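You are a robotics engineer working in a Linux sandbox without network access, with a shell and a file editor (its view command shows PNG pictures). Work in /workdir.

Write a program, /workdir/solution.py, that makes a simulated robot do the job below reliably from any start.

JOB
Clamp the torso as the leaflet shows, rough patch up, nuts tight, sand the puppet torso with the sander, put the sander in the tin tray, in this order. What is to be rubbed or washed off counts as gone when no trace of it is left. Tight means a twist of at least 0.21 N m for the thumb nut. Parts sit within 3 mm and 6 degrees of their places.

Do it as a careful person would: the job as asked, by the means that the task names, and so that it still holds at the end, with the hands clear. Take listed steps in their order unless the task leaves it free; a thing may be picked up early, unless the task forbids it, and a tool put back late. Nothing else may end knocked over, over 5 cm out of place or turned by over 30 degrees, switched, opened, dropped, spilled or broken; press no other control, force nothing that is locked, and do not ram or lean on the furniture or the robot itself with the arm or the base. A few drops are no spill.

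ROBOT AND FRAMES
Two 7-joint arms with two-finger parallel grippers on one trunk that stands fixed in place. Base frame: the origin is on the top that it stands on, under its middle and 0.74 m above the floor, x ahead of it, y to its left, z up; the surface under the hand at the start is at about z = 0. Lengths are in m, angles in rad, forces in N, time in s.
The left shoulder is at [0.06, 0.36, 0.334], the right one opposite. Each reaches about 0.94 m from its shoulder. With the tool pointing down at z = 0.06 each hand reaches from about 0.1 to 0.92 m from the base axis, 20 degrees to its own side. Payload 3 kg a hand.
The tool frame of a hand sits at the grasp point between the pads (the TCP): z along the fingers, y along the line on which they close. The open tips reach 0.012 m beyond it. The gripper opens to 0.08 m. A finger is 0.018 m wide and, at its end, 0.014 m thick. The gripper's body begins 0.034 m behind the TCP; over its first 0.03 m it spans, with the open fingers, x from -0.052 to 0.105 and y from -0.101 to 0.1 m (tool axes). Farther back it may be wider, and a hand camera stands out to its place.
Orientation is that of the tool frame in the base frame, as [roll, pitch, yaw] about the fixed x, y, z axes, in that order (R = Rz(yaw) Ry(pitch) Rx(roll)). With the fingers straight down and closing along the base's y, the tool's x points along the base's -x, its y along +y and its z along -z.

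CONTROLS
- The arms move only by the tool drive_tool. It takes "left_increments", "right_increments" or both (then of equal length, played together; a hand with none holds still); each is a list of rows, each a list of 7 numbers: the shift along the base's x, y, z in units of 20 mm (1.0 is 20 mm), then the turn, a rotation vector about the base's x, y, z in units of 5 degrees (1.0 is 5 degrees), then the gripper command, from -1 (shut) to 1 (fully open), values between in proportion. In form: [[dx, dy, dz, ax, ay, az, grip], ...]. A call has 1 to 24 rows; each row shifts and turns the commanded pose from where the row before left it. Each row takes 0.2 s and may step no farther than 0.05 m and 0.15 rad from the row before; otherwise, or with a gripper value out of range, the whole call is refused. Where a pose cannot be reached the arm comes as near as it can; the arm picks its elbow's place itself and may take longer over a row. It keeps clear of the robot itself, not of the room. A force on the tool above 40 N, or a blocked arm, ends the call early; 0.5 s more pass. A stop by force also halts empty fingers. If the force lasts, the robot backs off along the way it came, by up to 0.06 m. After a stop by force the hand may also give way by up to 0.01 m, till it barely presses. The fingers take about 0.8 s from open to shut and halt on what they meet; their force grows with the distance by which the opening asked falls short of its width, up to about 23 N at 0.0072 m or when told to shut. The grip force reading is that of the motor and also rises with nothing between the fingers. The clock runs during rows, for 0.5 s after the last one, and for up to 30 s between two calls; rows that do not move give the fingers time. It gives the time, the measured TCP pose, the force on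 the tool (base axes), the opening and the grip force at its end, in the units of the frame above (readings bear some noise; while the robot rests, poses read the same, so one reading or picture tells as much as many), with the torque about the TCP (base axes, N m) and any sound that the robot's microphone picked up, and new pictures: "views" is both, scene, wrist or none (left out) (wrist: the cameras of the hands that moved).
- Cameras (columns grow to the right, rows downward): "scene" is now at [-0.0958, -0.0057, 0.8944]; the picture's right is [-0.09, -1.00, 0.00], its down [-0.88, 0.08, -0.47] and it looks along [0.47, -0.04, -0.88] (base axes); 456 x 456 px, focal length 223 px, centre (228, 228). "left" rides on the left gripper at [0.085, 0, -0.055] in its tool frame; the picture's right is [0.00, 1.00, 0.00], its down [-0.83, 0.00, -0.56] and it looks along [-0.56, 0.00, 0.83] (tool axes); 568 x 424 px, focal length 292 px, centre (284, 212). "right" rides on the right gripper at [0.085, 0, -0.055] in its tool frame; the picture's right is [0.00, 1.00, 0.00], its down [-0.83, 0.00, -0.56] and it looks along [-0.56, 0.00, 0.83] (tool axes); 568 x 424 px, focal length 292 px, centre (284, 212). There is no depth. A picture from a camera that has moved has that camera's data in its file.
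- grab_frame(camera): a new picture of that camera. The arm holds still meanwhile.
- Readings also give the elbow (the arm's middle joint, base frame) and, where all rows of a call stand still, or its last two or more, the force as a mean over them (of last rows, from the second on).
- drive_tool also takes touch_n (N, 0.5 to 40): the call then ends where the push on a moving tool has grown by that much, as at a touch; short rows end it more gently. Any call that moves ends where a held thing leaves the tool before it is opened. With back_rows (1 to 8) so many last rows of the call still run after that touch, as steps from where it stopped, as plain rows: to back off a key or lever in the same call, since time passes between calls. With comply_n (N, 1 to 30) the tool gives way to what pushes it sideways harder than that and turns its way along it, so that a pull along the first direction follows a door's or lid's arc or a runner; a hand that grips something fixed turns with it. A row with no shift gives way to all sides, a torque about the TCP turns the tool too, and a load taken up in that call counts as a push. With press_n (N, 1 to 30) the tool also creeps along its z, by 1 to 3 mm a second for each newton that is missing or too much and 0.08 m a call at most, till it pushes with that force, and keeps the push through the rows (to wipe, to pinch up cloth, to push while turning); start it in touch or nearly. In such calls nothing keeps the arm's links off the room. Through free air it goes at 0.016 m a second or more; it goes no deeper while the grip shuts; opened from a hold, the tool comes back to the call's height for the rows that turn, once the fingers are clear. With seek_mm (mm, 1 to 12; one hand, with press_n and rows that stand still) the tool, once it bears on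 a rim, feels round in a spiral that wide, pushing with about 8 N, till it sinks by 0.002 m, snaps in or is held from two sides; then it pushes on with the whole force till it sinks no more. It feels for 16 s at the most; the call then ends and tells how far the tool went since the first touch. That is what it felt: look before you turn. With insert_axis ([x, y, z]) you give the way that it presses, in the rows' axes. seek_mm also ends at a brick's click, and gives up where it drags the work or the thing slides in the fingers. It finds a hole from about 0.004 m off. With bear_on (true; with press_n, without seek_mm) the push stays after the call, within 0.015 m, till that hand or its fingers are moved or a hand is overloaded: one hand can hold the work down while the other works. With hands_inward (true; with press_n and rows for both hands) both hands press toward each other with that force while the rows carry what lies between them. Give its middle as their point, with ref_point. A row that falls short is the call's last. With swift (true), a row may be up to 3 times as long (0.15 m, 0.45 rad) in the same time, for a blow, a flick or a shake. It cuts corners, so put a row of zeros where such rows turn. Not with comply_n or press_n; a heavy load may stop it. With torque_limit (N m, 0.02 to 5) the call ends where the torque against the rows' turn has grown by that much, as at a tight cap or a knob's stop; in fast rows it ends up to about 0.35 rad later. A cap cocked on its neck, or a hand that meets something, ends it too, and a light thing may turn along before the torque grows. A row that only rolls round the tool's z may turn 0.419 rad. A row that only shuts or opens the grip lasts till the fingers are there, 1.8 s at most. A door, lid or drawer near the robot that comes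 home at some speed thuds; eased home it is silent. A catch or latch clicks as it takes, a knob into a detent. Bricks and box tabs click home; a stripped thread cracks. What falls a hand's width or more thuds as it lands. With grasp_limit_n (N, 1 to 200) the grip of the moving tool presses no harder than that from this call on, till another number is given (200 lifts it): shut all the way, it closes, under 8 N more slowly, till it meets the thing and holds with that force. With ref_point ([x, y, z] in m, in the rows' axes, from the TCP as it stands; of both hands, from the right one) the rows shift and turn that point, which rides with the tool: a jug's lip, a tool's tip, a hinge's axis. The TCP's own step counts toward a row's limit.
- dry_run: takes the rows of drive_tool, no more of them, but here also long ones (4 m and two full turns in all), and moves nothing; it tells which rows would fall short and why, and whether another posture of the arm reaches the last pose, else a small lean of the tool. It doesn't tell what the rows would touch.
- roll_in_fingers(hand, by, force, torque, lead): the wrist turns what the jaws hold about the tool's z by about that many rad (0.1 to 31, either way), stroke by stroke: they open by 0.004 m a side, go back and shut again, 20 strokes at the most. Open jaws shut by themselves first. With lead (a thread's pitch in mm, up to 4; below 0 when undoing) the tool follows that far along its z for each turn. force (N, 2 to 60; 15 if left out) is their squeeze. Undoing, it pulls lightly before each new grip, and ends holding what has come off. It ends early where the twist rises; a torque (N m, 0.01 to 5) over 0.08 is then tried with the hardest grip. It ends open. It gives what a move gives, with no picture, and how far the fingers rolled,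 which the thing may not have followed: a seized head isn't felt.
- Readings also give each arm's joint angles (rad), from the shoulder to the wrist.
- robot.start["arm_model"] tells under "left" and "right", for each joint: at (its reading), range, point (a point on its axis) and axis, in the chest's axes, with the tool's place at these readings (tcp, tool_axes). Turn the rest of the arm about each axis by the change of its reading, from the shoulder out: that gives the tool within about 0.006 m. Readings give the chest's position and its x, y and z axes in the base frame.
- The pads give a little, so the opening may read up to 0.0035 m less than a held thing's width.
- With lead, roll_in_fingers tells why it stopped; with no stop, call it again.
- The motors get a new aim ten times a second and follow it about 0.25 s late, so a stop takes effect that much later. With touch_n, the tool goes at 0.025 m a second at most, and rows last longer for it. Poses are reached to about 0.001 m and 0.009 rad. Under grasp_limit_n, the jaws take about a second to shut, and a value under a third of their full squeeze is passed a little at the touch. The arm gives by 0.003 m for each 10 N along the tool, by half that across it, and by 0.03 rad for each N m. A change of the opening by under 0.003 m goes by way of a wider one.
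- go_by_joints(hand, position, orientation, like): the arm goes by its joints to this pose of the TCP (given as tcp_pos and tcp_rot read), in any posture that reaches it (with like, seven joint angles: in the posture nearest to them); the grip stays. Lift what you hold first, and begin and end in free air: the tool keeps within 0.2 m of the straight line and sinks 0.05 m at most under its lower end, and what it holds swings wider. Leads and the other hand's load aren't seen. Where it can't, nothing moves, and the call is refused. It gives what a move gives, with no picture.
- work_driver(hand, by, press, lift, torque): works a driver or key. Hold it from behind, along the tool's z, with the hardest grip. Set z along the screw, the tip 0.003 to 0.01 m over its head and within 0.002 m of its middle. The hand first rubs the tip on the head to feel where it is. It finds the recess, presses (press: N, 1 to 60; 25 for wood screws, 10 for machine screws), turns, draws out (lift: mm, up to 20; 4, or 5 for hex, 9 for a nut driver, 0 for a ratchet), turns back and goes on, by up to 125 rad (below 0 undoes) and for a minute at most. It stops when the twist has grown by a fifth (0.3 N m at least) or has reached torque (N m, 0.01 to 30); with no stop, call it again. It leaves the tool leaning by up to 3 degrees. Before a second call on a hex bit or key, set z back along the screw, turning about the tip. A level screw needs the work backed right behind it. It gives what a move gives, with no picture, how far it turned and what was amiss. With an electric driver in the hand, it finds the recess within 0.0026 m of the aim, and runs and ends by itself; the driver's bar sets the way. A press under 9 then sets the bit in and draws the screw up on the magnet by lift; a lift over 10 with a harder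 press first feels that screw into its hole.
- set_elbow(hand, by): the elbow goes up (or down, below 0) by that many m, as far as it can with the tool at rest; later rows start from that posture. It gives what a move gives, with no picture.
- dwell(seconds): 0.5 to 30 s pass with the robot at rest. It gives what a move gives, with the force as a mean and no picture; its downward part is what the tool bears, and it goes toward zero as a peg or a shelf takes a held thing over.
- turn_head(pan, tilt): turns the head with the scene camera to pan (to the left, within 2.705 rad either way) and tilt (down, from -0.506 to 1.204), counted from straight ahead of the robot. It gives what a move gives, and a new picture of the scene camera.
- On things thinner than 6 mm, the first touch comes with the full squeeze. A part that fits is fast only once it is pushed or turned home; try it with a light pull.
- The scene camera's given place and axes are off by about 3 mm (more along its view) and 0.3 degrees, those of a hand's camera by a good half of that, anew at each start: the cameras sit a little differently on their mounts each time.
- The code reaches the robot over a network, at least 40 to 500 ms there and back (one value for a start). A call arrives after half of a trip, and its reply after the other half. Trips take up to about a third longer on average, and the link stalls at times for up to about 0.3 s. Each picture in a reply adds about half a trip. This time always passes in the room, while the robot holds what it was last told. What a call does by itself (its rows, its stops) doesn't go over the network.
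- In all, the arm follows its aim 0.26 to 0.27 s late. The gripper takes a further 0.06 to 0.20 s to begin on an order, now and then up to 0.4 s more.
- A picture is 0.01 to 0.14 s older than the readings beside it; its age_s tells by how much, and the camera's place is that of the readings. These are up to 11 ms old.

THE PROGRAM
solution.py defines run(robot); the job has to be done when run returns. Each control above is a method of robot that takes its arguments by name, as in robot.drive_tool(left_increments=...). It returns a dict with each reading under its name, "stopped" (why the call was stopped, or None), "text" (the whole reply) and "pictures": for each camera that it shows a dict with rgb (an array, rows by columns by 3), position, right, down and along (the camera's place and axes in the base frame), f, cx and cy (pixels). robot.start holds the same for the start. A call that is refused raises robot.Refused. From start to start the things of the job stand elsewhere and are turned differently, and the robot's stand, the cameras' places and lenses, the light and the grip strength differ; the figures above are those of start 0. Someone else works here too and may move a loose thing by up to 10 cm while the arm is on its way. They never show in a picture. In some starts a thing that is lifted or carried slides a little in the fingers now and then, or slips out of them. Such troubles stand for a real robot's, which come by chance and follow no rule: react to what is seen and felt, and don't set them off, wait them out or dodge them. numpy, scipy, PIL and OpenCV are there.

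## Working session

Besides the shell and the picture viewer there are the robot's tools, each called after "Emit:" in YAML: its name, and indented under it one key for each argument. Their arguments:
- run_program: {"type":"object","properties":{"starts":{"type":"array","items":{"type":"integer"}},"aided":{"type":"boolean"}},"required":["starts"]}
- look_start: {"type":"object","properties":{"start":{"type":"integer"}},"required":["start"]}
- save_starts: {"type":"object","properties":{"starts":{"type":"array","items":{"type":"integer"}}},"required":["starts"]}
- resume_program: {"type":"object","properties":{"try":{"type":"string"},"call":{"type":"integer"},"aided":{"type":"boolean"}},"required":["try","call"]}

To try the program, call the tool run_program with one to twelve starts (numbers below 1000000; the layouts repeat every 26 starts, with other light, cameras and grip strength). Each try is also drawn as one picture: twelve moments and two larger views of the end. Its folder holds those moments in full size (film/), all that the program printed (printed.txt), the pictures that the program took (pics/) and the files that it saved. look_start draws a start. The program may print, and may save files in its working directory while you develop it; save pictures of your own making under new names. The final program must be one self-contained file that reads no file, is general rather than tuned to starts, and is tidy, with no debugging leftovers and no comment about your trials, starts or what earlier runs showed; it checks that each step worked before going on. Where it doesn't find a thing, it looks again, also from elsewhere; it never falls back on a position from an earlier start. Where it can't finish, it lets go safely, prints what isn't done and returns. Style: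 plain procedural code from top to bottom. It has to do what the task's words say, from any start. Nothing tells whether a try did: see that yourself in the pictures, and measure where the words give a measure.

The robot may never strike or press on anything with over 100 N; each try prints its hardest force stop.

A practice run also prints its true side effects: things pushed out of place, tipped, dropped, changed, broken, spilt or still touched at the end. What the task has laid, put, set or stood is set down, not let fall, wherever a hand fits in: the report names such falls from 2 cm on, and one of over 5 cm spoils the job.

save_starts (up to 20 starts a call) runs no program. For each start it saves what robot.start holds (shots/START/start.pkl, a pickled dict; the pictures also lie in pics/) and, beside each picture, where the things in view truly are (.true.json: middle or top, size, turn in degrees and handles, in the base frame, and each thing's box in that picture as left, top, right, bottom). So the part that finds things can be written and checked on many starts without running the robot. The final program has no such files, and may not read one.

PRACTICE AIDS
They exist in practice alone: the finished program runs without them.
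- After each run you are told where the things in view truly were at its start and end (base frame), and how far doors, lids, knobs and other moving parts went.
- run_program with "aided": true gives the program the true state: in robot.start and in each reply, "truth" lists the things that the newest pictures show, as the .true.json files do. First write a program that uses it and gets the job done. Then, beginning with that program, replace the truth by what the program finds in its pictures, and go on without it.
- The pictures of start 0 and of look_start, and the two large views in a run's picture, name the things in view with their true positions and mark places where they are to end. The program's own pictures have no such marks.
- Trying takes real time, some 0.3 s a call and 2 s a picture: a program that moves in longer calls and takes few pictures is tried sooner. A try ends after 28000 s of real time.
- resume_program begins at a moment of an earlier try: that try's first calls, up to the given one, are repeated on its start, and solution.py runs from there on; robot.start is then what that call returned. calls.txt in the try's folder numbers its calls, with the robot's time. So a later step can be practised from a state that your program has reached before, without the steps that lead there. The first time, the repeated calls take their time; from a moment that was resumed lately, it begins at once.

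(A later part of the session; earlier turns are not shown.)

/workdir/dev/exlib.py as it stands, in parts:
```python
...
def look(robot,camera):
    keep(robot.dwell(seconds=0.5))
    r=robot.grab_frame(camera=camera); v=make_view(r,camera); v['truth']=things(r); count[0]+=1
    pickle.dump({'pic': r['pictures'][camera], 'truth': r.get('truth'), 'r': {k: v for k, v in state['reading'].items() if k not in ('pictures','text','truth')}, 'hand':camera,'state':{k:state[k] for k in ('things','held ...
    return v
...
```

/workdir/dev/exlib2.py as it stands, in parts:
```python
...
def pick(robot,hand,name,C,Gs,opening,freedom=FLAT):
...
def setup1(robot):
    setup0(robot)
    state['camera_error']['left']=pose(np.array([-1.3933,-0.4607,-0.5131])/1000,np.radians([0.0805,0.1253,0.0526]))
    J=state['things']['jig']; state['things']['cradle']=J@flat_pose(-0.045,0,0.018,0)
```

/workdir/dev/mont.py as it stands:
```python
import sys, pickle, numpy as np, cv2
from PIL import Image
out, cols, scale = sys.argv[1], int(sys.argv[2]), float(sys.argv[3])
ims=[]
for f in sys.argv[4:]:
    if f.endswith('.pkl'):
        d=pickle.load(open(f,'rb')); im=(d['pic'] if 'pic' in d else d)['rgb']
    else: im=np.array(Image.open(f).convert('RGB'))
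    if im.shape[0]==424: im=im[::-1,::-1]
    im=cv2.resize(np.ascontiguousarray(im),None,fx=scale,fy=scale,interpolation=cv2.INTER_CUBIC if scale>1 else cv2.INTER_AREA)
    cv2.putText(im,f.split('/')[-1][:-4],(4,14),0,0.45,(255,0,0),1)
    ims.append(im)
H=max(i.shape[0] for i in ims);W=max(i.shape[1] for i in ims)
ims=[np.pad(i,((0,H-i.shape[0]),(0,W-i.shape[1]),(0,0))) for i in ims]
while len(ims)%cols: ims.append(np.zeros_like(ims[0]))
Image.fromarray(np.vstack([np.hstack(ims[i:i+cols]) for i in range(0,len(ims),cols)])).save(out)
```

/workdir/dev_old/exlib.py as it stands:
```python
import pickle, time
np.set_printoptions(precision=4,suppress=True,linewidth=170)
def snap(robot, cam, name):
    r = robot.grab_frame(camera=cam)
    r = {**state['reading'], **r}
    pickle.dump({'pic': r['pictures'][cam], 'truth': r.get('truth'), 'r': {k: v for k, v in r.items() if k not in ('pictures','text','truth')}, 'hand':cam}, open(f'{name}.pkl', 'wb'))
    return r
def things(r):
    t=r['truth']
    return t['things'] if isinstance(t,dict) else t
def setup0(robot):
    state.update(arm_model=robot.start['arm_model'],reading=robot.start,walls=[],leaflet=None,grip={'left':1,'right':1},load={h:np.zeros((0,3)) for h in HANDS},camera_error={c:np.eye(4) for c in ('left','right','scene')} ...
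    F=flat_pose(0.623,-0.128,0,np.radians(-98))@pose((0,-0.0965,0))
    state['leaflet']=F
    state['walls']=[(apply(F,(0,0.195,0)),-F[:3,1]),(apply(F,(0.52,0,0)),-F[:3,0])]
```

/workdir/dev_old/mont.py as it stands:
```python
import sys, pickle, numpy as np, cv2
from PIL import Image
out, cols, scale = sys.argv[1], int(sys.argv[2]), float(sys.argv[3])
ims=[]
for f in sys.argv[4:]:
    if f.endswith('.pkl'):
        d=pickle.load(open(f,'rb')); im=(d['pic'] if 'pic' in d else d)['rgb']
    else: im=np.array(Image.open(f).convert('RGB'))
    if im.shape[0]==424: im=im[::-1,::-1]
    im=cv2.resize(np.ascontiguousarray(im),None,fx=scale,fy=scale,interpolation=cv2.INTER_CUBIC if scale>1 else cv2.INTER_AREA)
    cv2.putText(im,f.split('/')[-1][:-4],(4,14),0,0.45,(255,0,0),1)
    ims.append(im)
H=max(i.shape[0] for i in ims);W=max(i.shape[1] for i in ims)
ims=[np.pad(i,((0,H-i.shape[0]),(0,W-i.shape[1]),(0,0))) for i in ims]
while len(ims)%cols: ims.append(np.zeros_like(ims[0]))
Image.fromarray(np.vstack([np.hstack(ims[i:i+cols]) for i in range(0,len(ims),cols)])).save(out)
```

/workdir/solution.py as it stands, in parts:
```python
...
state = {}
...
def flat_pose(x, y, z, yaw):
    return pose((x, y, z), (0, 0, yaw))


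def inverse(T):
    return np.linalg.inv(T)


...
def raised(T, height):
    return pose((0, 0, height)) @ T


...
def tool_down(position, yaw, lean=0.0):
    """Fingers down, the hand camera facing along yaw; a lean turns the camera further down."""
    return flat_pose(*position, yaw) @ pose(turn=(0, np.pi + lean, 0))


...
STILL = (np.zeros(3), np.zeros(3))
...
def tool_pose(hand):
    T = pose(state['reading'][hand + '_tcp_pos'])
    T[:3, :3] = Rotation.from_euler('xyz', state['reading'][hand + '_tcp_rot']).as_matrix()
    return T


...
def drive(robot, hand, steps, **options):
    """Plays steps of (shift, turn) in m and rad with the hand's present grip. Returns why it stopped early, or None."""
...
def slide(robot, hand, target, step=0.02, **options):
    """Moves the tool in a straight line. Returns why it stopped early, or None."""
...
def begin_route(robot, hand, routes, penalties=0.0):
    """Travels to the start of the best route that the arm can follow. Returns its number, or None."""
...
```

```bash
cd /workdir
tail -3 runs/021_start0/calls.txt; cat > dev/ex15.py <<'E'
exec(open('/workdir/dev/ex14.py').read().split('def run')[0]) if False else None
def extra():
    t=state['reading']['text'].split('\n'); i=[k for k,l in enumerate(t) if l.startswith('head pan')][0]; return ' / '.join(t[i+1:])[:200]
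def rd(hand):
    r=state['reading']; return f"t={r['time_s']} p={r[hand+'_tcp_pos']} F={r[hand+'_force']} T={r[hand+'_ft_torque']} gap={r[hand+'_finger_gap']} {extra()}"
def run(robot):
    setup1(robot); hand='left'; J=state['things']['jig']=flat_pose(0.3482,-0.0546,0,np.radians(-99.26)); P=state['things']['torso']=J@flat_pose(0.0053,0,0.052,0); state['things']['bar']=J@flat_pose(-0.045,0,0.0529,0)
    state['opening'][hand]=0.05
    slide(robot,hand,raised(tool_pose(hand),0.06))
    v=look(robot,hand); print([t for t in v['truth'] if 'nut' in t['name'] or 'torso' in t['name'] or 'centre' not in t])
    pick(robot,hand,'sander',flat_pose(0.24,-0.214,0,np.radians(145)),[tool_down((0,0,0.019),a) for a in (np.pi/2,-np.pi/2)],0.06)
    H=state['held'][hand][1]
    goals=[P@flat_pose(0.025,0,0.0234,a)@inverse(H) for a in (np.pi/2,-np.pi/2)]
    k=begin_route(robot,hand,[[raised(g,0.06),g] for g in goals]); g=goals[k]; print(k)
    look(robot,hand)
    slide(robot,hand,raised(g,0.004)); slide(robot,hand,raised(g,-0.004),0.001,touch_n=2); print(rd(hand),g[:3,3])
    x=P[:3,0]; Z=np.zeros(3)
    for n in range(3):
        drive(robot,hand,[STILL]*2,press_n=6); print(rd(hand))
        drive(robot,hand,([(x*0.0075,Z)]*2+[(-x*0.0075,Z)]*4+[(x*0.0075,Z)]*2)*3,press_n=6); print(rd(hand))
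        slide(robot,hand,raised(g,0.07)); look(robot,hand)
        slide(robot,hand,raised(g,0.002))
    slide(robot,hand,raised(g,0.07))
E
sed -i 1d dev/ex15.py; cat dev/p[0-5]*.py dev/exlib.py dev/exlib2.py dev/ex15.py > solution.py
```

```text
126 312.3 s roll_in_fingers
127 313.4 s dwell
128 313.4 s grab_frame
```

Emit:
resume_program:
  try: "021_start0"
  call: 127
  aided: true

```text
start 0: the program ran to its end; ended at 368 s after 37 calls; force stops 0; side effects: jig block is still touched; picture: runs/022_start0/film.png
truly, at the start (base frame, m): waist cradle middle [0.262, 0.109, 0.017], turned -71.0 degrees; puppet torso middle [0.419, 0.271, 0.031], turned -96.0 degrees; clamp bar middle [0.151, -0.12, 0.013], turned 132.0 degrees; thumb nut middle [0.195, 0.037, 0.009], turned -43.0 degrees; thumb nut middle [0.197, -0.289, 0.009], turned 11.0 degrees; sander middle [0.24, -0.214, 0.016], turned 145.0 degrees; jig tray top [0.386, -0.406, 0.004], turned -67.0 degrees; leaflet middle [0.623, -0.128, 0.133], turned -98.0 degrees; tin tray middle [0.386, -0.406, 0.009], turned -67.0 degrees; torso rest middle [0.419, 0.272, 0.014], turned -96.0 degrees
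truly, at the end (base frame, m): waist cradle middle [0.357, -0.011, 0.035], turned -99.0 degrees; puppet torso middle [0.349, -0.06, 0.052], turned -99.0 degrees; clamp bar middle [0.356, -0.01, 0.065], turned -99.0 degrees; thumb nut middle [0.315, -0.004, 0.086], turned 0.0 degrees; thumb nut middle [0.197, -0.289, 0.009], turned 11.0 degrees; sander middle [0.342, -0.086, 0.16], turned 171.0 degrees; jig tray top [0.386, -0.406, 0.004], turned -67.0 degrees; leaflet middle [0.623, -0.128, 0.133], turned -98.0 degrees; tin tray middle [0.386, -0.406, 0.009], turned -67.0 degrees; torso rest middle [0.419, 0.272, 0.014], turned -96.0 degrees
[{'name': 'puppet torso', 'centre': [0.349, -0.06, 0.052], 'size': [0.156, 0.078, 0.047], 'yaw': -99.0, 'tilt': 0, 'foot_top_z': [0.028, 0.075]}, {'name': 'thumb nut', 'centre': [0.315, -0.004, 0.086], 'size': [0.032, 0.032, 0.017], 'yaw': 0.0, 'tilt': 0, 'foot_top_z': [0.078, 0.095]}, {'name': 'thumb nut', 'centre': [0.197, -0.289, 0.009], 'size': [0.032, 0.032, 0.017], 'yaw': 11.0, 'tilt': 0, 'foot_top_z': [0.0, 0.017]}, {'name': 'jig tray', 'top': [0.386, -0.406, 0.004], 'size': [0.119, 0.104], 'yaw': -67.0}, {'name': 'torso rest', 'centre': [0.419, 0.272, 0.014], 'size': [0.166, 0.064, 0.027], 'yaw': -96.0, 'tilt': 0, 'foot_top_z': [0.0, 0.027]}]
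sander [ 240.3362 -213.8123    0.    ] rot [  0.       0.     144.4249] 0.7303371
sander [ 240.3494 -214.0075    0.    ] rot [  0.       0.     144.4448] 0.66385037
None [-0.6763 -0.0714  0.8989] rot [-0.2061 -0.1141  0.2729]
t=328.3 p=[0.2406, -0.2136, 0.0199] F=[-0.2, -0.2, 0.1] T=[0.01, -0.01, -0.04] gap=0.0406 
t=330.1 p=[0.24, -0.2139, 0.1383] F=[-0.6, -0.5, -1.0] T=[-0.01, -0.01, 0.0] gap=0.0406 
1
t=335.6 p=[0.3428, -0.084, 0.0946] F=[-0.8, -0.1, 0.2] T=[0.01, -0.03, 0.01] gap=0.0406 stopped in row 6 (left hand): the force on the tool changed by as much as was asked; the commanded pose now lies on the row's line, as far along as the tool got [ 0.3434 -0.084   0.0953]
t=336.6 p=[0.343, -0.0841, 0.0946] F=[-0.4, 1.8, 6.9] T=[0.03, 0.04, 0.03] gap=0.0406 
t=342.0 p=[0.3441, -0.0831, 0.0946] F=[0.4, 3.7, 7.4] T=[0.06, 0.03, 0.02] gap=0.0406 
t=346.9 p=[0.3414, -0.086, 0.0945] F=[-2.0, 1.7, 7.0] T=[0.13, -0.01, 0.04] gap=0.0406 
t=352.3 p=[0.3419, -0.0855, 0.0945] F=[-0.1, 1.9, 7.2] T=[0.08, -0.08, 0.01] gap=0.0406 
t=357.2 p=[0.3424, -0.0856, 0.0945] F=[-0.1, 2.3, 5.5] T=[0.1, 0.03, 0.0] gap=0.0406 
t=362.6 p=[0.343, -0.0845, 0.0945] F=[0.0, 1.6, 5.9] T=[0.03, -0.05, 0.01] gap=0.0406
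```

```bash
cd /workdir && D=$(ls -d runs/* | tail -1); cut -c1-900 $D/printed.txt | head -6;  python3 dev/mont.py v/a.png 2 1.3 $D/v00[4-7].pkl
```

```text
[{'name': 'puppet torso', 'centre': [0.349, -0.06, 0.052], 'size': [0.156, 0.078, 0.047], 'yaw': -99.0, 'tilt': 0, 'foot_top_z': [0.028, 0.075]}, {'name': 'thumb nut', 'centre': [0.315, -0.004, 0.086], 'size': [0.032, 0.032, 0.017], 'yaw': 0.0, 'tilt': 0, 'foot_top_z': [0.078, 0.095]}, {'name': 'thumb nut', 'centre': [0.197, -0.289, 0.009], 'size': [0.032, 0.032, 0.017], 'yaw': 11.0, 'tilt': 0, 'foot_top_z': [0.0, 0.017]}, {'name': 'jig tray', 'top': [0.386, -0.406, 0.004], 'size': [0.119, 0.104], 'yaw': -67.0}, {'name': 'torso rest', 'centre': [0.419, 0.272, 0.014], 'size': [0.166, 0.064, 0.027], 'yaw': -96.0, 'tilt': 0, 'foot_top_z': [0.0, 0.027]}]
sander [ 240.3362 -213.8123    0.    ] rot [  0.       0.     144.4249] 0.7303371
sander [ 240.3494 -214.0075    0.    ] rot [  0.       0.     144.4448] 0.66385037
None [-0.6763 -0.0714  0.8989] rot [-0.2061 -0.1141  0.2729]
t=328.3 p=[0.2406, -0.2136, 0.0199] F=[-0.2, -0.2, 0.1] T=[0.01, -0.01, -0.04] gap=0.0406 
t=330.1 p=[0.24, -0.2139, 0.1383] F=[-0.6, -0.5, -1.0] T=[-0.01, -0.01, 0.0] gap=0.0406 
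```

View /workdir/v/a.png

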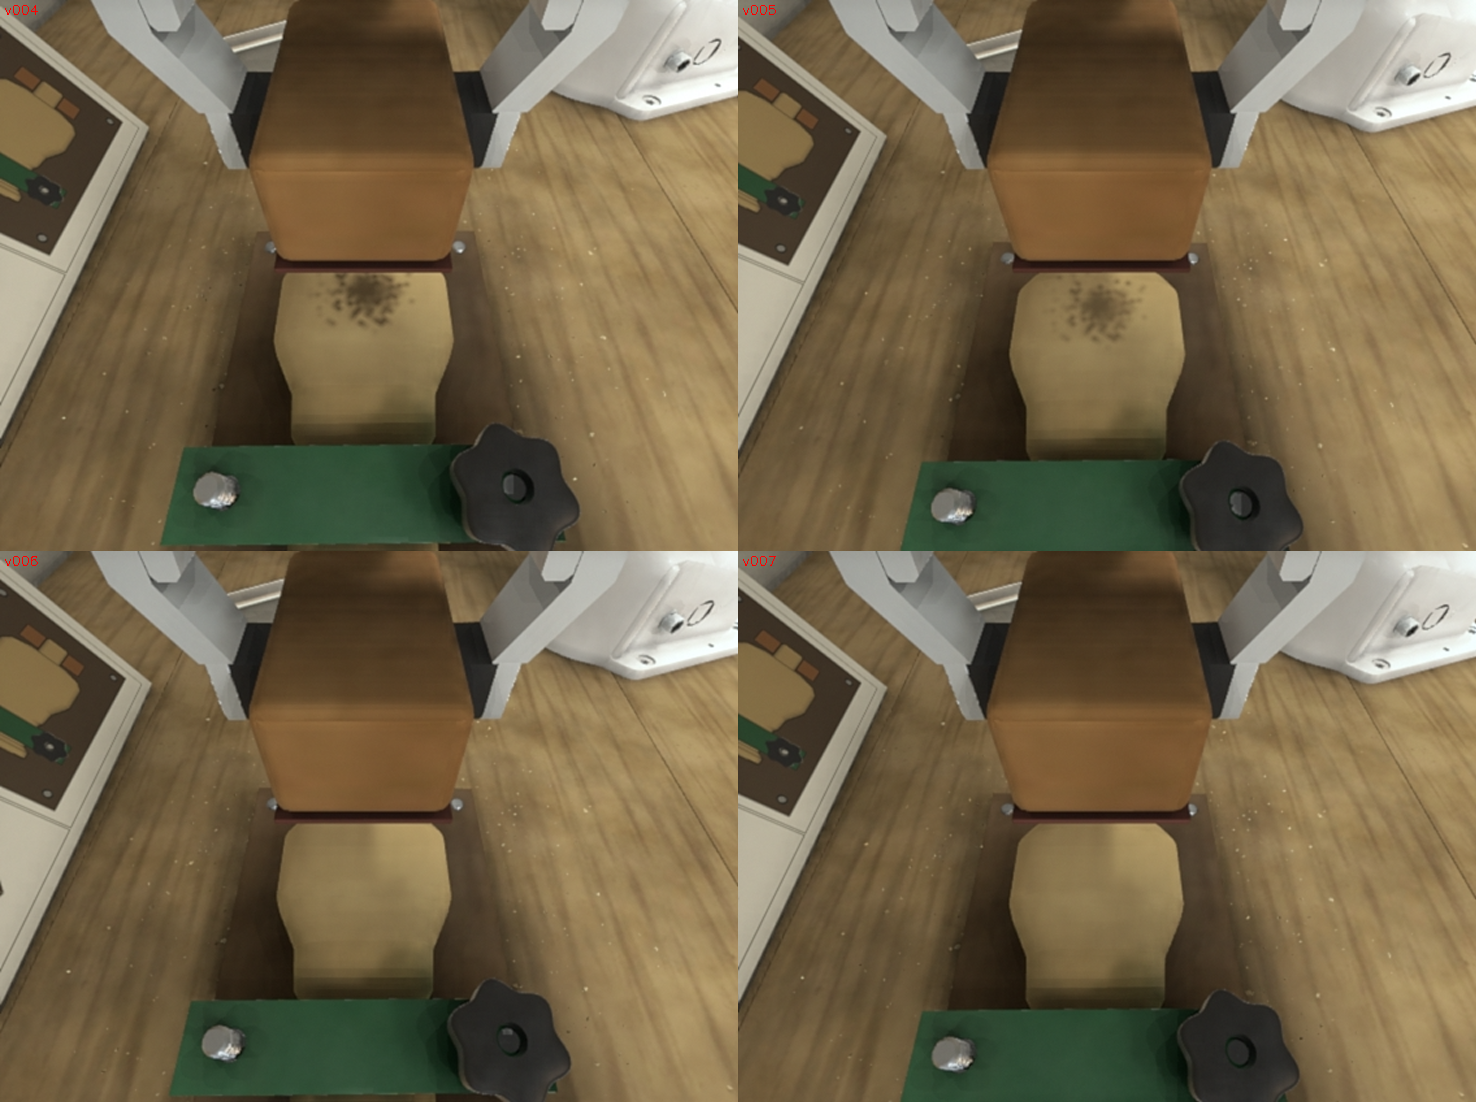

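```bash
cd /workdir && wc -l dev/p[0-9]*.py dev/exlib*.py && cat dev/p00_head.py dev/p10_kin.py dev/p20_move.py
```

```text
   63 dev/p00_head.py
  132 dev/p10_kin.py
  163 dev/p20_move.py
  201 dev/p30_fit.py
   47 dev/p40_shapes.py
   75 dev/p50_grasp.py
   33 dev/exlib.py
   45 dev/exlib2.py
  759 total
"""Clamp the puppet torso in its jig, sand its rough patch and put the sander in the tin tray."""
import cv2
import numpy as np
from scipy import ndimage
from scipy.sparse.csgraph import shortest_path
from scipy.spatial.distance import cdist
from scipy.spatial.transform import Rotation

HANDS = ('left', 'right')
UP = np.array([0.0, 0.0, 1.0])
state = {}


class Trouble(Exception):
    """A step could not be finished."""


# ---------------------------------------------------------------- poses (4 x 4 matrices)

def pose(position=(0, 0, 0), turn=(0, 0, 0)):
    T = np.eye(4)
    T[:3, :3] = Rotation.from_rotvec(turn).as_matrix()
    T[:3, 3] = position
    return T


def flat_pose(x, y, z, yaw):
    return pose((x, y, z), (0, 0, yaw))


def inverse(T):
    return np.linalg.inv(T)


def apply(T, points):
    """The points moved by a pose, or by each of a stack of poses."""
    return np.asarray(points) @ np.swapaxes(T[..., :3, :3], -1, -2) + (T[:3, 3] if T.ndim == 2 else T[:, None, :3, 3])


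def raised(T, height):
    return pose((0, 0, height)) @ T


def yaw_of(T):
    return np.arctan2(T[1, 0], T[0, 0])


def turn_of(T):
    return Rotation.from_matrix(T[:3, :3]).as_rotvec()


def gap_between(A, B):
    """Distance and angle between two poses."""
    return np.linalg.norm(A[:3, 3] - B[:3, 3]), np.linalg.norm(turn_of(inverse(A) @ B))


def unit(v):
    return v / np.maximum(np.linalg.norm(v, axis=-1, keepdims=True), 1e-12)


def tool_down(position, yaw, lean=0.0):
    """Fingers down, the hand camera facing along yaw; a lean turns the camera further down."""
    return flat_pose(*position, yaw) @ pose(turn=(0, np.pi + lean, 0))


# ---------------------------------------------------------------- the arms and the room

HAND_BALLS = np.array([[0, y, z, 0.024] for y in (-0.08, -0.04, 0, 0.04, 0.08) for z in (-0.054, -0.09)]
                      + [[-0.035, 0, -0.058, 0.019], [0.087, 0, -0.064, 0.023], [0, 0.04, -0.005, 0.017], [0, -0.04, -0.005, 0.017],
                         [0, 0, -0.14, 0.055], [0, 0, -0.2, 0.05], [0, 0, -0.26, 0.052]])
MAST_BALLS = np.vstack([[0, 0, 0.025, 0.052], [0.048, 0, 0.088, 0.028],
                        np.linspace([0, 0, 0.1, 0.036], [-0.13, 0, 0.9, 0.05], 24)])


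def arm_frames(hand, q):
    """Joint points, joint axes and tool poses for a batch of joint angles."""
    model = state['arm_model'][hand]
    q = np.atleast_2d(q)
    R = np.tile(np.eye(3), (len(q), 1, 1))
    t = np.tile(np.array(state['reading']['chest position'], float), (len(q), 1))
    points, axes = [], []
    for j in range(7):
        point, axis = np.array(model['point'][j]), unit(np.array(model['axis'][j]))
        points.append(R @ point + t)
        axes.append(R @ axis)
        K = np.cross(np.eye(3), axis)
        angle = (q[:, j] - model['at'][j])[:, None, None]
        R = R @ (np.eye(3) + np.sin(angle) * K + (1 - np.cos(angle)) * (K @ K))
        t = points[-1] - R @ point
    tool = np.tile(np.eye(4), (len(q), 1, 1))
    tool[:, :3, :3] = R @ np.array(model['tool_axes']).T
    tool[:, :3, 3] = R @ np.array(model['tcp']) + t
    return np.stack(points, 1), np.stack(axes, 1), tool


def arm_balls(hand, q):
    """Balls that cover the arm's foot (6), its links (8) and its hand: centres and radii."""
    points, axes, tool = arm_frames(hand, q)
    shoulder, upper, elbow, wrist = points[:, 1], points[:, 2], points[:, 3], points[:, 4]
    foot = [shoulder - drop * UP for drop in (0.29, 0.25, 0.21, 0.1)] + [shoulder + side * axes[:, 1] for side in (-0.06, 0.06)]
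    links = [(2 * shoulder + upper) / 3, (shoulder + 2 * upper) / 3, upper,
             *[elbow + part * (wrist - elbow) for part in (0, 0.25, 0.5, 0.75, 1)]]
    radii = np.r_[0.105, 0.105, 0.105, 0.085, 0.09, 0.09, 0.08, 0.075, 0.075, 0.1, 0.085, 0.075, 0.07, 0.085, HAND_BALLS[:, 3]]
    return np.concatenate([np.stack(foot + links, 1), apply(tool, HAND_BALLS[:, :3])], 1), radii


def other(hand):
    return HANDS[hand == 'left']


def joints(hand):
    return np.array(state['reading'][hand + '_joint angles'], float)


def ball_clearances(hand, centres, radii):
    """Room left by each row of balls: to the walls and the leaflet, and to the mast, the arm's foot and the resting arm."""
    room = np.full(len(centres), 1.0)
    for point, normal in state['walls']:
        room = np.minimum(room, ((centres - point) @ normal - radii).min(1))
    if state['leaflet'] is not None:
        local = apply(inverse(state['leaflet']), centres)
        outside = np.maximum(np.abs(local[..., 0]) - 0.21, local[..., 2] - 0.27)
        in_front = -0.87 * local[..., 1] + 0.49 * local[..., 2]
        room = np.minimum(room, (np.maximum(outside, in_front) - radii).min(1))
    resting, sizes = arm_balls(other(hand), state['resting'][other(hand)])
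    fixed = np.vstack([resting[0], resting[0, :4] * [1, -1, 1], MAST_BALLS[:, :3]])
    body = (cdist(centres.reshape(-1, 3), fixed) - np.r_[sizes, sizes[:4], MAST_BALLS[:, 3]]).min(1)
    return room, (body.reshape(len(centres), -1) - radii).min(1)


def clearances(hand, q):
    """Room left, for each posture, to the walls and the leaflet and to the rest of the robot."""
    centres, radii = arm_balls(hand, q)
    room, body = ball_clearances(hand, centres[:, 6:], radii[6:])
    own = np.linalg.norm(centres[:, 13:, None] - centres[:, None, 4:7], axis=-1) - radii[13:, None] - radii[4:7]
    return room, np.minimum(body, own.min((1, 2)))


def tightness(room, body):
    cost = 6 * np.maximum(0, 1 - room / 0.06) ** 2 + 6 * np.maximum(0, 1 - body / 0.05) ** 2
    return np.where((room < 0.012) | (body < 0.002), np.inf, cost)


def solve_joints(hand, targets, seeds):
    """Joint angles near the seeds for the tool poses, and whether each pose is reached."""
    low, high = np.array(state['arm_model'][hand]['range']).T
    q = np.clip(seeds, low, high)
    for round_ in range(30):
        points, axes, tool = arm_frames(hand, q)
        turn = Rotation.from_matrix(targets[:, :3, :3] @ tool[:, :3, :3].transpose(0, 2, 1)).as_rotvec()
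        error = np.hstack([targets[:, :3, 3] - tool[:, :3, 3], 0.3 * turn])
        size = np.linalg.norm(error, axis=1)
        if size.max() < 2e-4 and round_ > 15:
            break
        J = np.concatenate([np.cross(axes, tool[:, None, :3, 3] - points), 0.3 * axes], 2)
        error *= np.minimum(1, 0.15 / np.maximum(size, 1e-9))[:, None]
        away = (0.5 * (np.maximum(0, low + 0.35 - q) - np.maximum(0, q + 0.35 - high)) * (round_ < 15))[:, :, None]
        across = J.transpose(0, 2, 1)
        step = away + J @ np.linalg.solve(across @ J + 2e-4 * np.eye(6), error[:, :, None] - across @ away)
        q = np.clip(q + step[:, :, 0], low, high)
    return q, size < 1.5e-3


def posture_cost(hand, q):
    """Low for roomy postures with the elbow up; infinite for those that don't fit."""
    low, high = np.array(state['arm_model'][hand]['range']).T
    spare = np.minimum(q - low, high - q)
    elbow_height = arm_frames(hand, q)[0][:, 3, 2]
    cost = tightness(*clearances(hand, q)) + 3 * (np.maximum(0, 1 - spare / 0.3) ** 2).sum(1)
    cost += 0.15 * q[:, 2] ** 2 + 0.1 * q[:, 4] ** 2 + 6 * np.maximum(0, 0.5 - elbow_height)
    return np.where(spare.min(1) < 0.03, np.inf, cost)


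def postures(hand, routes):
    """For each route, a list of tool poses, some postures in which to begin it and their costs."""
    routes = np.array(routes)
    model = state['arm_model'][hand]
    seeds = [[-swivel, 0.3, swivel, 2.3 + 0.2 * abs(wrist), wrist, 0.7 - 0.35 * abs(wrist), 0]
             for swivel in (-1.0, -0.5, 0.0, 0.5, 1.0) for wrist in (-2.4, -1.2, 0.0, 1.2, 2.4)]
    seeds = np.tile(seeds + [joints(hand)], (len(routes), 1, 1))
    reach = routes[:, 0, :2, 3] - np.array(model['point'][0][:2])
    seeds[:, :-1, 0] += np.arctan2(reach[:, 1:], reach[:, :1]) * np.sign(model['axis'][0][2])
    routes = np.repeat(routes, seeds.shape[1], 0)
    q, cost, path = seeds.reshape(-1, 7), 0, []
    _, axes, tools = arm_frames(hand, q)
    now, wanted = tools[:, :3, 0], routes[:, 0, :3, 0]
    roll = np.arctan2((np.cross(now, wanted) * axes[:, 6]).sum(1), (now * wanted).sum(1))
    middle = np.mean(model['range'][6])
    q[:, 6] = (q[:, 6] + roll - middle + np.pi) % (2 * np.pi) + middle - np.pi
    for targets in routes.transpose(1, 0, 2, 3):
        q, reached = solve_joints(hand, targets, q)
        cost = np.maximum(cost, np.where(reached, posture_cost(hand, q), np.inf))
        path.append(q)
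    cost[np.abs(np.diff(path, axis=0)).max((0, 2), initial=0) > 1.0] = np.inf
    return path[0].reshape(seeds.shape), cost.reshape(seeds.shape[:2])


# ---------------------------------------------------------------- moving

SAFE_HEIGHT = 0.115
FOLDED = np.array([0, -0.3, 0, 1.35, 0, 2.09, 0])
STILL = (np.zeros(3), np.zeros(3))
HAND_CORNERS = np.array([[0, 0.055, 0.012], [0, -0.055, 0.012], [0.105, 0, -0.045], [-0.052, 0, -0.04],
                         [0, 0.1, -0.034], [0, -0.1, -0.034]])
CAMERA_IN_TOOL = np.array([[0, -0.828, -0.561, 0.085], [1, 0, 0, 0], [0, -0.561, 0.828, -0.055], [0, 0, 0, 1]])


def keep(reading):
    state['reading'] = reading
    return reading


def tool_pose(hand):
    T = pose(state['reading'][hand + '_tcp_pos'])
    T[:3, :3] = Rotation.from_euler('xyz', state['reading'][hand + '_tcp_rot']).as_matrix()
    return T


def finger_gap(hand):
    return state['reading'][hand + '_finger_gap']


def force_on(hand):
    return np.array(state['reading'][hand + '_force'])


def drive(robot, hand, steps, **options):
    """Plays steps of (shift, turn) in m and rad with the hand's present grip. Returns why it stopped early, or None."""
    rows = [[*(np.asarray(shift) / 0.02), *(np.degrees(turn) / 5), state['opening'][hand] / 0.04 - 1] for shift, turn in steps]
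    stopped = keep(robot.drive_tool(**{hand + '_increments': np.array(rows).tolist()}, **options))['stopped']
    for shift, turn in steps:
        aim = state['aim'][hand]
        state['aim'][hand] = pose(aim[:3, 3] + shift, turn) @ pose(turn=turn_of(aim))
    if stopped or options.keys() & {'press_n', 'comply_n'}:
        state['aim'][hand] = tool_pose(hand)
    return stopped


def slide(robot, hand, target, step=0.02, **options):
    """Moves the tool in a straight line. Returns why it stopped early, or None."""
    start = state['aim'][hand]
    shift, turn = target[:3, 3] - start[:3, 3], turn_of(target @ inverse(start))
    count = int(max(1, np.ceil(np.linalg.norm(shift) / step), np.ceil(np.linalg.norm(turn) / 0.12)))
    for first in range(0, count, 24):
        stopped = drive(robot, hand, [(shift / count, turn / count)] * min(24, count - first), **options)
        if stopped:
            return stopped
    return None


def set_grip(robot, hand, opening):
    state['opening'][hand] = min(opening, 0.08)
    drive(robot, hand, [STILL] * 4)


def go(robot, hand, target, q=None):
    """One move by the joints, which also is the most exact way to make a small correction."""
    like = joints(hand) if q is None else q
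    try:
        reading = keep(robot.go_by_joints(hand=hand, position=target[:3, 3].tolist(), like=like.tolist(),
                                          orientation=Rotation.from_matrix(target[:3, :3]).as_euler('xyz').tolist()))
    except robot.Refused:
        return False
    state['aim'][hand] = tool_pose(hand) if reading['stopped'] else target
    return not reading['stopped']


def way_is_free(hand, start, end):
    """Whether the straight way in joint space stays clear of everything and near the tool's straight line."""
    q = np.linspace(start, end, 5 + int(np.abs(end - start).max() / 0.08))
    tool = arm_frames(hand, q)[2]
    room, body = clearances(hand, q)
    lowest = apply(tool, np.vstack([HAND_CORNERS, load_points(hand)]))[:, :, 2].min(1)
    tcp = tool[:, :3, 3]
    astray = np.linalg.norm(tcp[:, None] - np.linspace(tcp[0], tcp[-1], 20), axis=-1).min(1).max()
    return (room.min() >= min(0.04, room[0], room[-1]) - 0.003 and body.min() >= min(0.04, body[0], body[-1]) - 0.003
            and lowest.min() >= min(SAFE_HEIGHT, lowest[0], lowest[-1]) - 0.006
            and astray < 0.18 and tcp[:, 2].min() > min(tcp[0, 2], tcp[-1, 2]) - 0.04)


def plan_way(hand, end):
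    """Postures to pass on the way to the posture end, or None."""
    start = joints(hand)
    if way_is_free(hand, start, end):
        return [end]
    low, high = np.array(state['arm_model'][hand]['range']).T
    random = state['random']
    ends = arm_frames(hand, np.array([start, end]))[2]
    lifted = [solve_joints(hand, np.array([raised(T, h) for h in (0.04, 0.1, 0.2)]), np.tile(q, (3, 1)))[0]
              for T, q in zip(ends, (start, end))]
    between = start + (end - start) * random.uniform(-0.1, 1.1, (250, 7)) + random.normal(0, 0.25, (250, 7))
    between[:, [1, 3]] -= random.uniform(0, 0.4, (250, 2))
    nodes = np.clip(np.vstack(lifted + [between]), low + 0.1, high - 0.1)
    tools = arm_frames(hand, nodes)[2]
    fits = (np.minimum(*clearances(hand, nodes)) > 0.04) & (tools[:, 2, 2] < 0.2) & (tools[:, 2, 3] > SAFE_HEIGHT + 0.06)
    nodes = np.vstack([start, nodes[fits], end])
    lengths = np.linalg.norm((nodes[:, None] - nodes) * [2, 2, 1.5, 1.5, 0.7, 0.7, 0.4], axis=-1) + 0.5
    checked = set()
    for _ in range(600):
        before = shortest_path(lengths, method='D', indices=0, return_predecessors=True)[1]
        path = [len(nodes) - 1]
        while before[path[0]] >= 0:
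            path.insert(0, before[path[0]])
        if path[0] != 0:
            return None
        for a, b in zip(path, path[1:]):
            if (a, b) not in checked and not way_is_free(hand, nodes[a], nodes[b]):
                lengths[a, b] = lengths[b, a] = np.inf
                break
            checked.add((a, b))
        else:
            return list(nodes[path[1:]])
    return None


def travel(robot, hand, target, end):
    """Takes the tool through free air to the target, in the posture end. Returns whether it got there."""
    for _ in range(2):
        way = plan_way(hand, end)
        if way and all(go(robot, hand, arm_frames(hand, via)[2][0], via) for via in way[:-1]) and go(robot, hand, target, end):
            return True
    return False


def begin_route(robot, hand, routes, penalties=0.0):
    """Travels to the start of the best route that the arm can follow. Returns its number, or None."""
    park(robot, other(hand))
    q, cost = postures(hand, routes)
    cost = cost + np.reshape(penalties, (-1, 1)) + 0.15 * np.abs(q - joints(hand)).sum(2)
    for _ in range(6):
        number, posture = np.unravel_index(cost.argmin(), cost.shape)
        if not np.isfinite(cost.min()):
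            break
        if travel(robot, hand, routes[number][0], q[number, posture]):
            return number
        cost[np.abs(q - q[number, posture]).max(2) < 0.3] = np.inf
    return None


def choose_resting_postures():
    """An arm rests folded up high, turned as far outward as the walls allow."""
    for hand in HANDS:
        q = np.tile(FOLDED, (15, 1))
        q[:, 0] = np.linspace(-0.6, 1.3, 15)
        spare = np.minimum(*clearances(hand, q))
        state['resting'][hand] = q[np.argmax(spare > min(0.06, spare.max() - 0.01))]


def park(robot, hand):
    end = state['resting'][hand]
    if np.abs(end - joints(hand)).max() > 0.2 and not travel(robot, hand, arm_frames(hand, end)[2][0], end):
        raise Trouble(f'the {hand} arm found no way to its resting place')


def viewing_pose(point, distance, yaw, lean):
    """The tool pose at which its camera has the point ahead, a little clear of the fingers."""
    T = tool_down((0, 0, 0), yaw, lean)
    return pose(point - apply(T @ CAMERA_IN_TOOL, distance * unit(np.array([0, -0.12, 1])))) @ T
```

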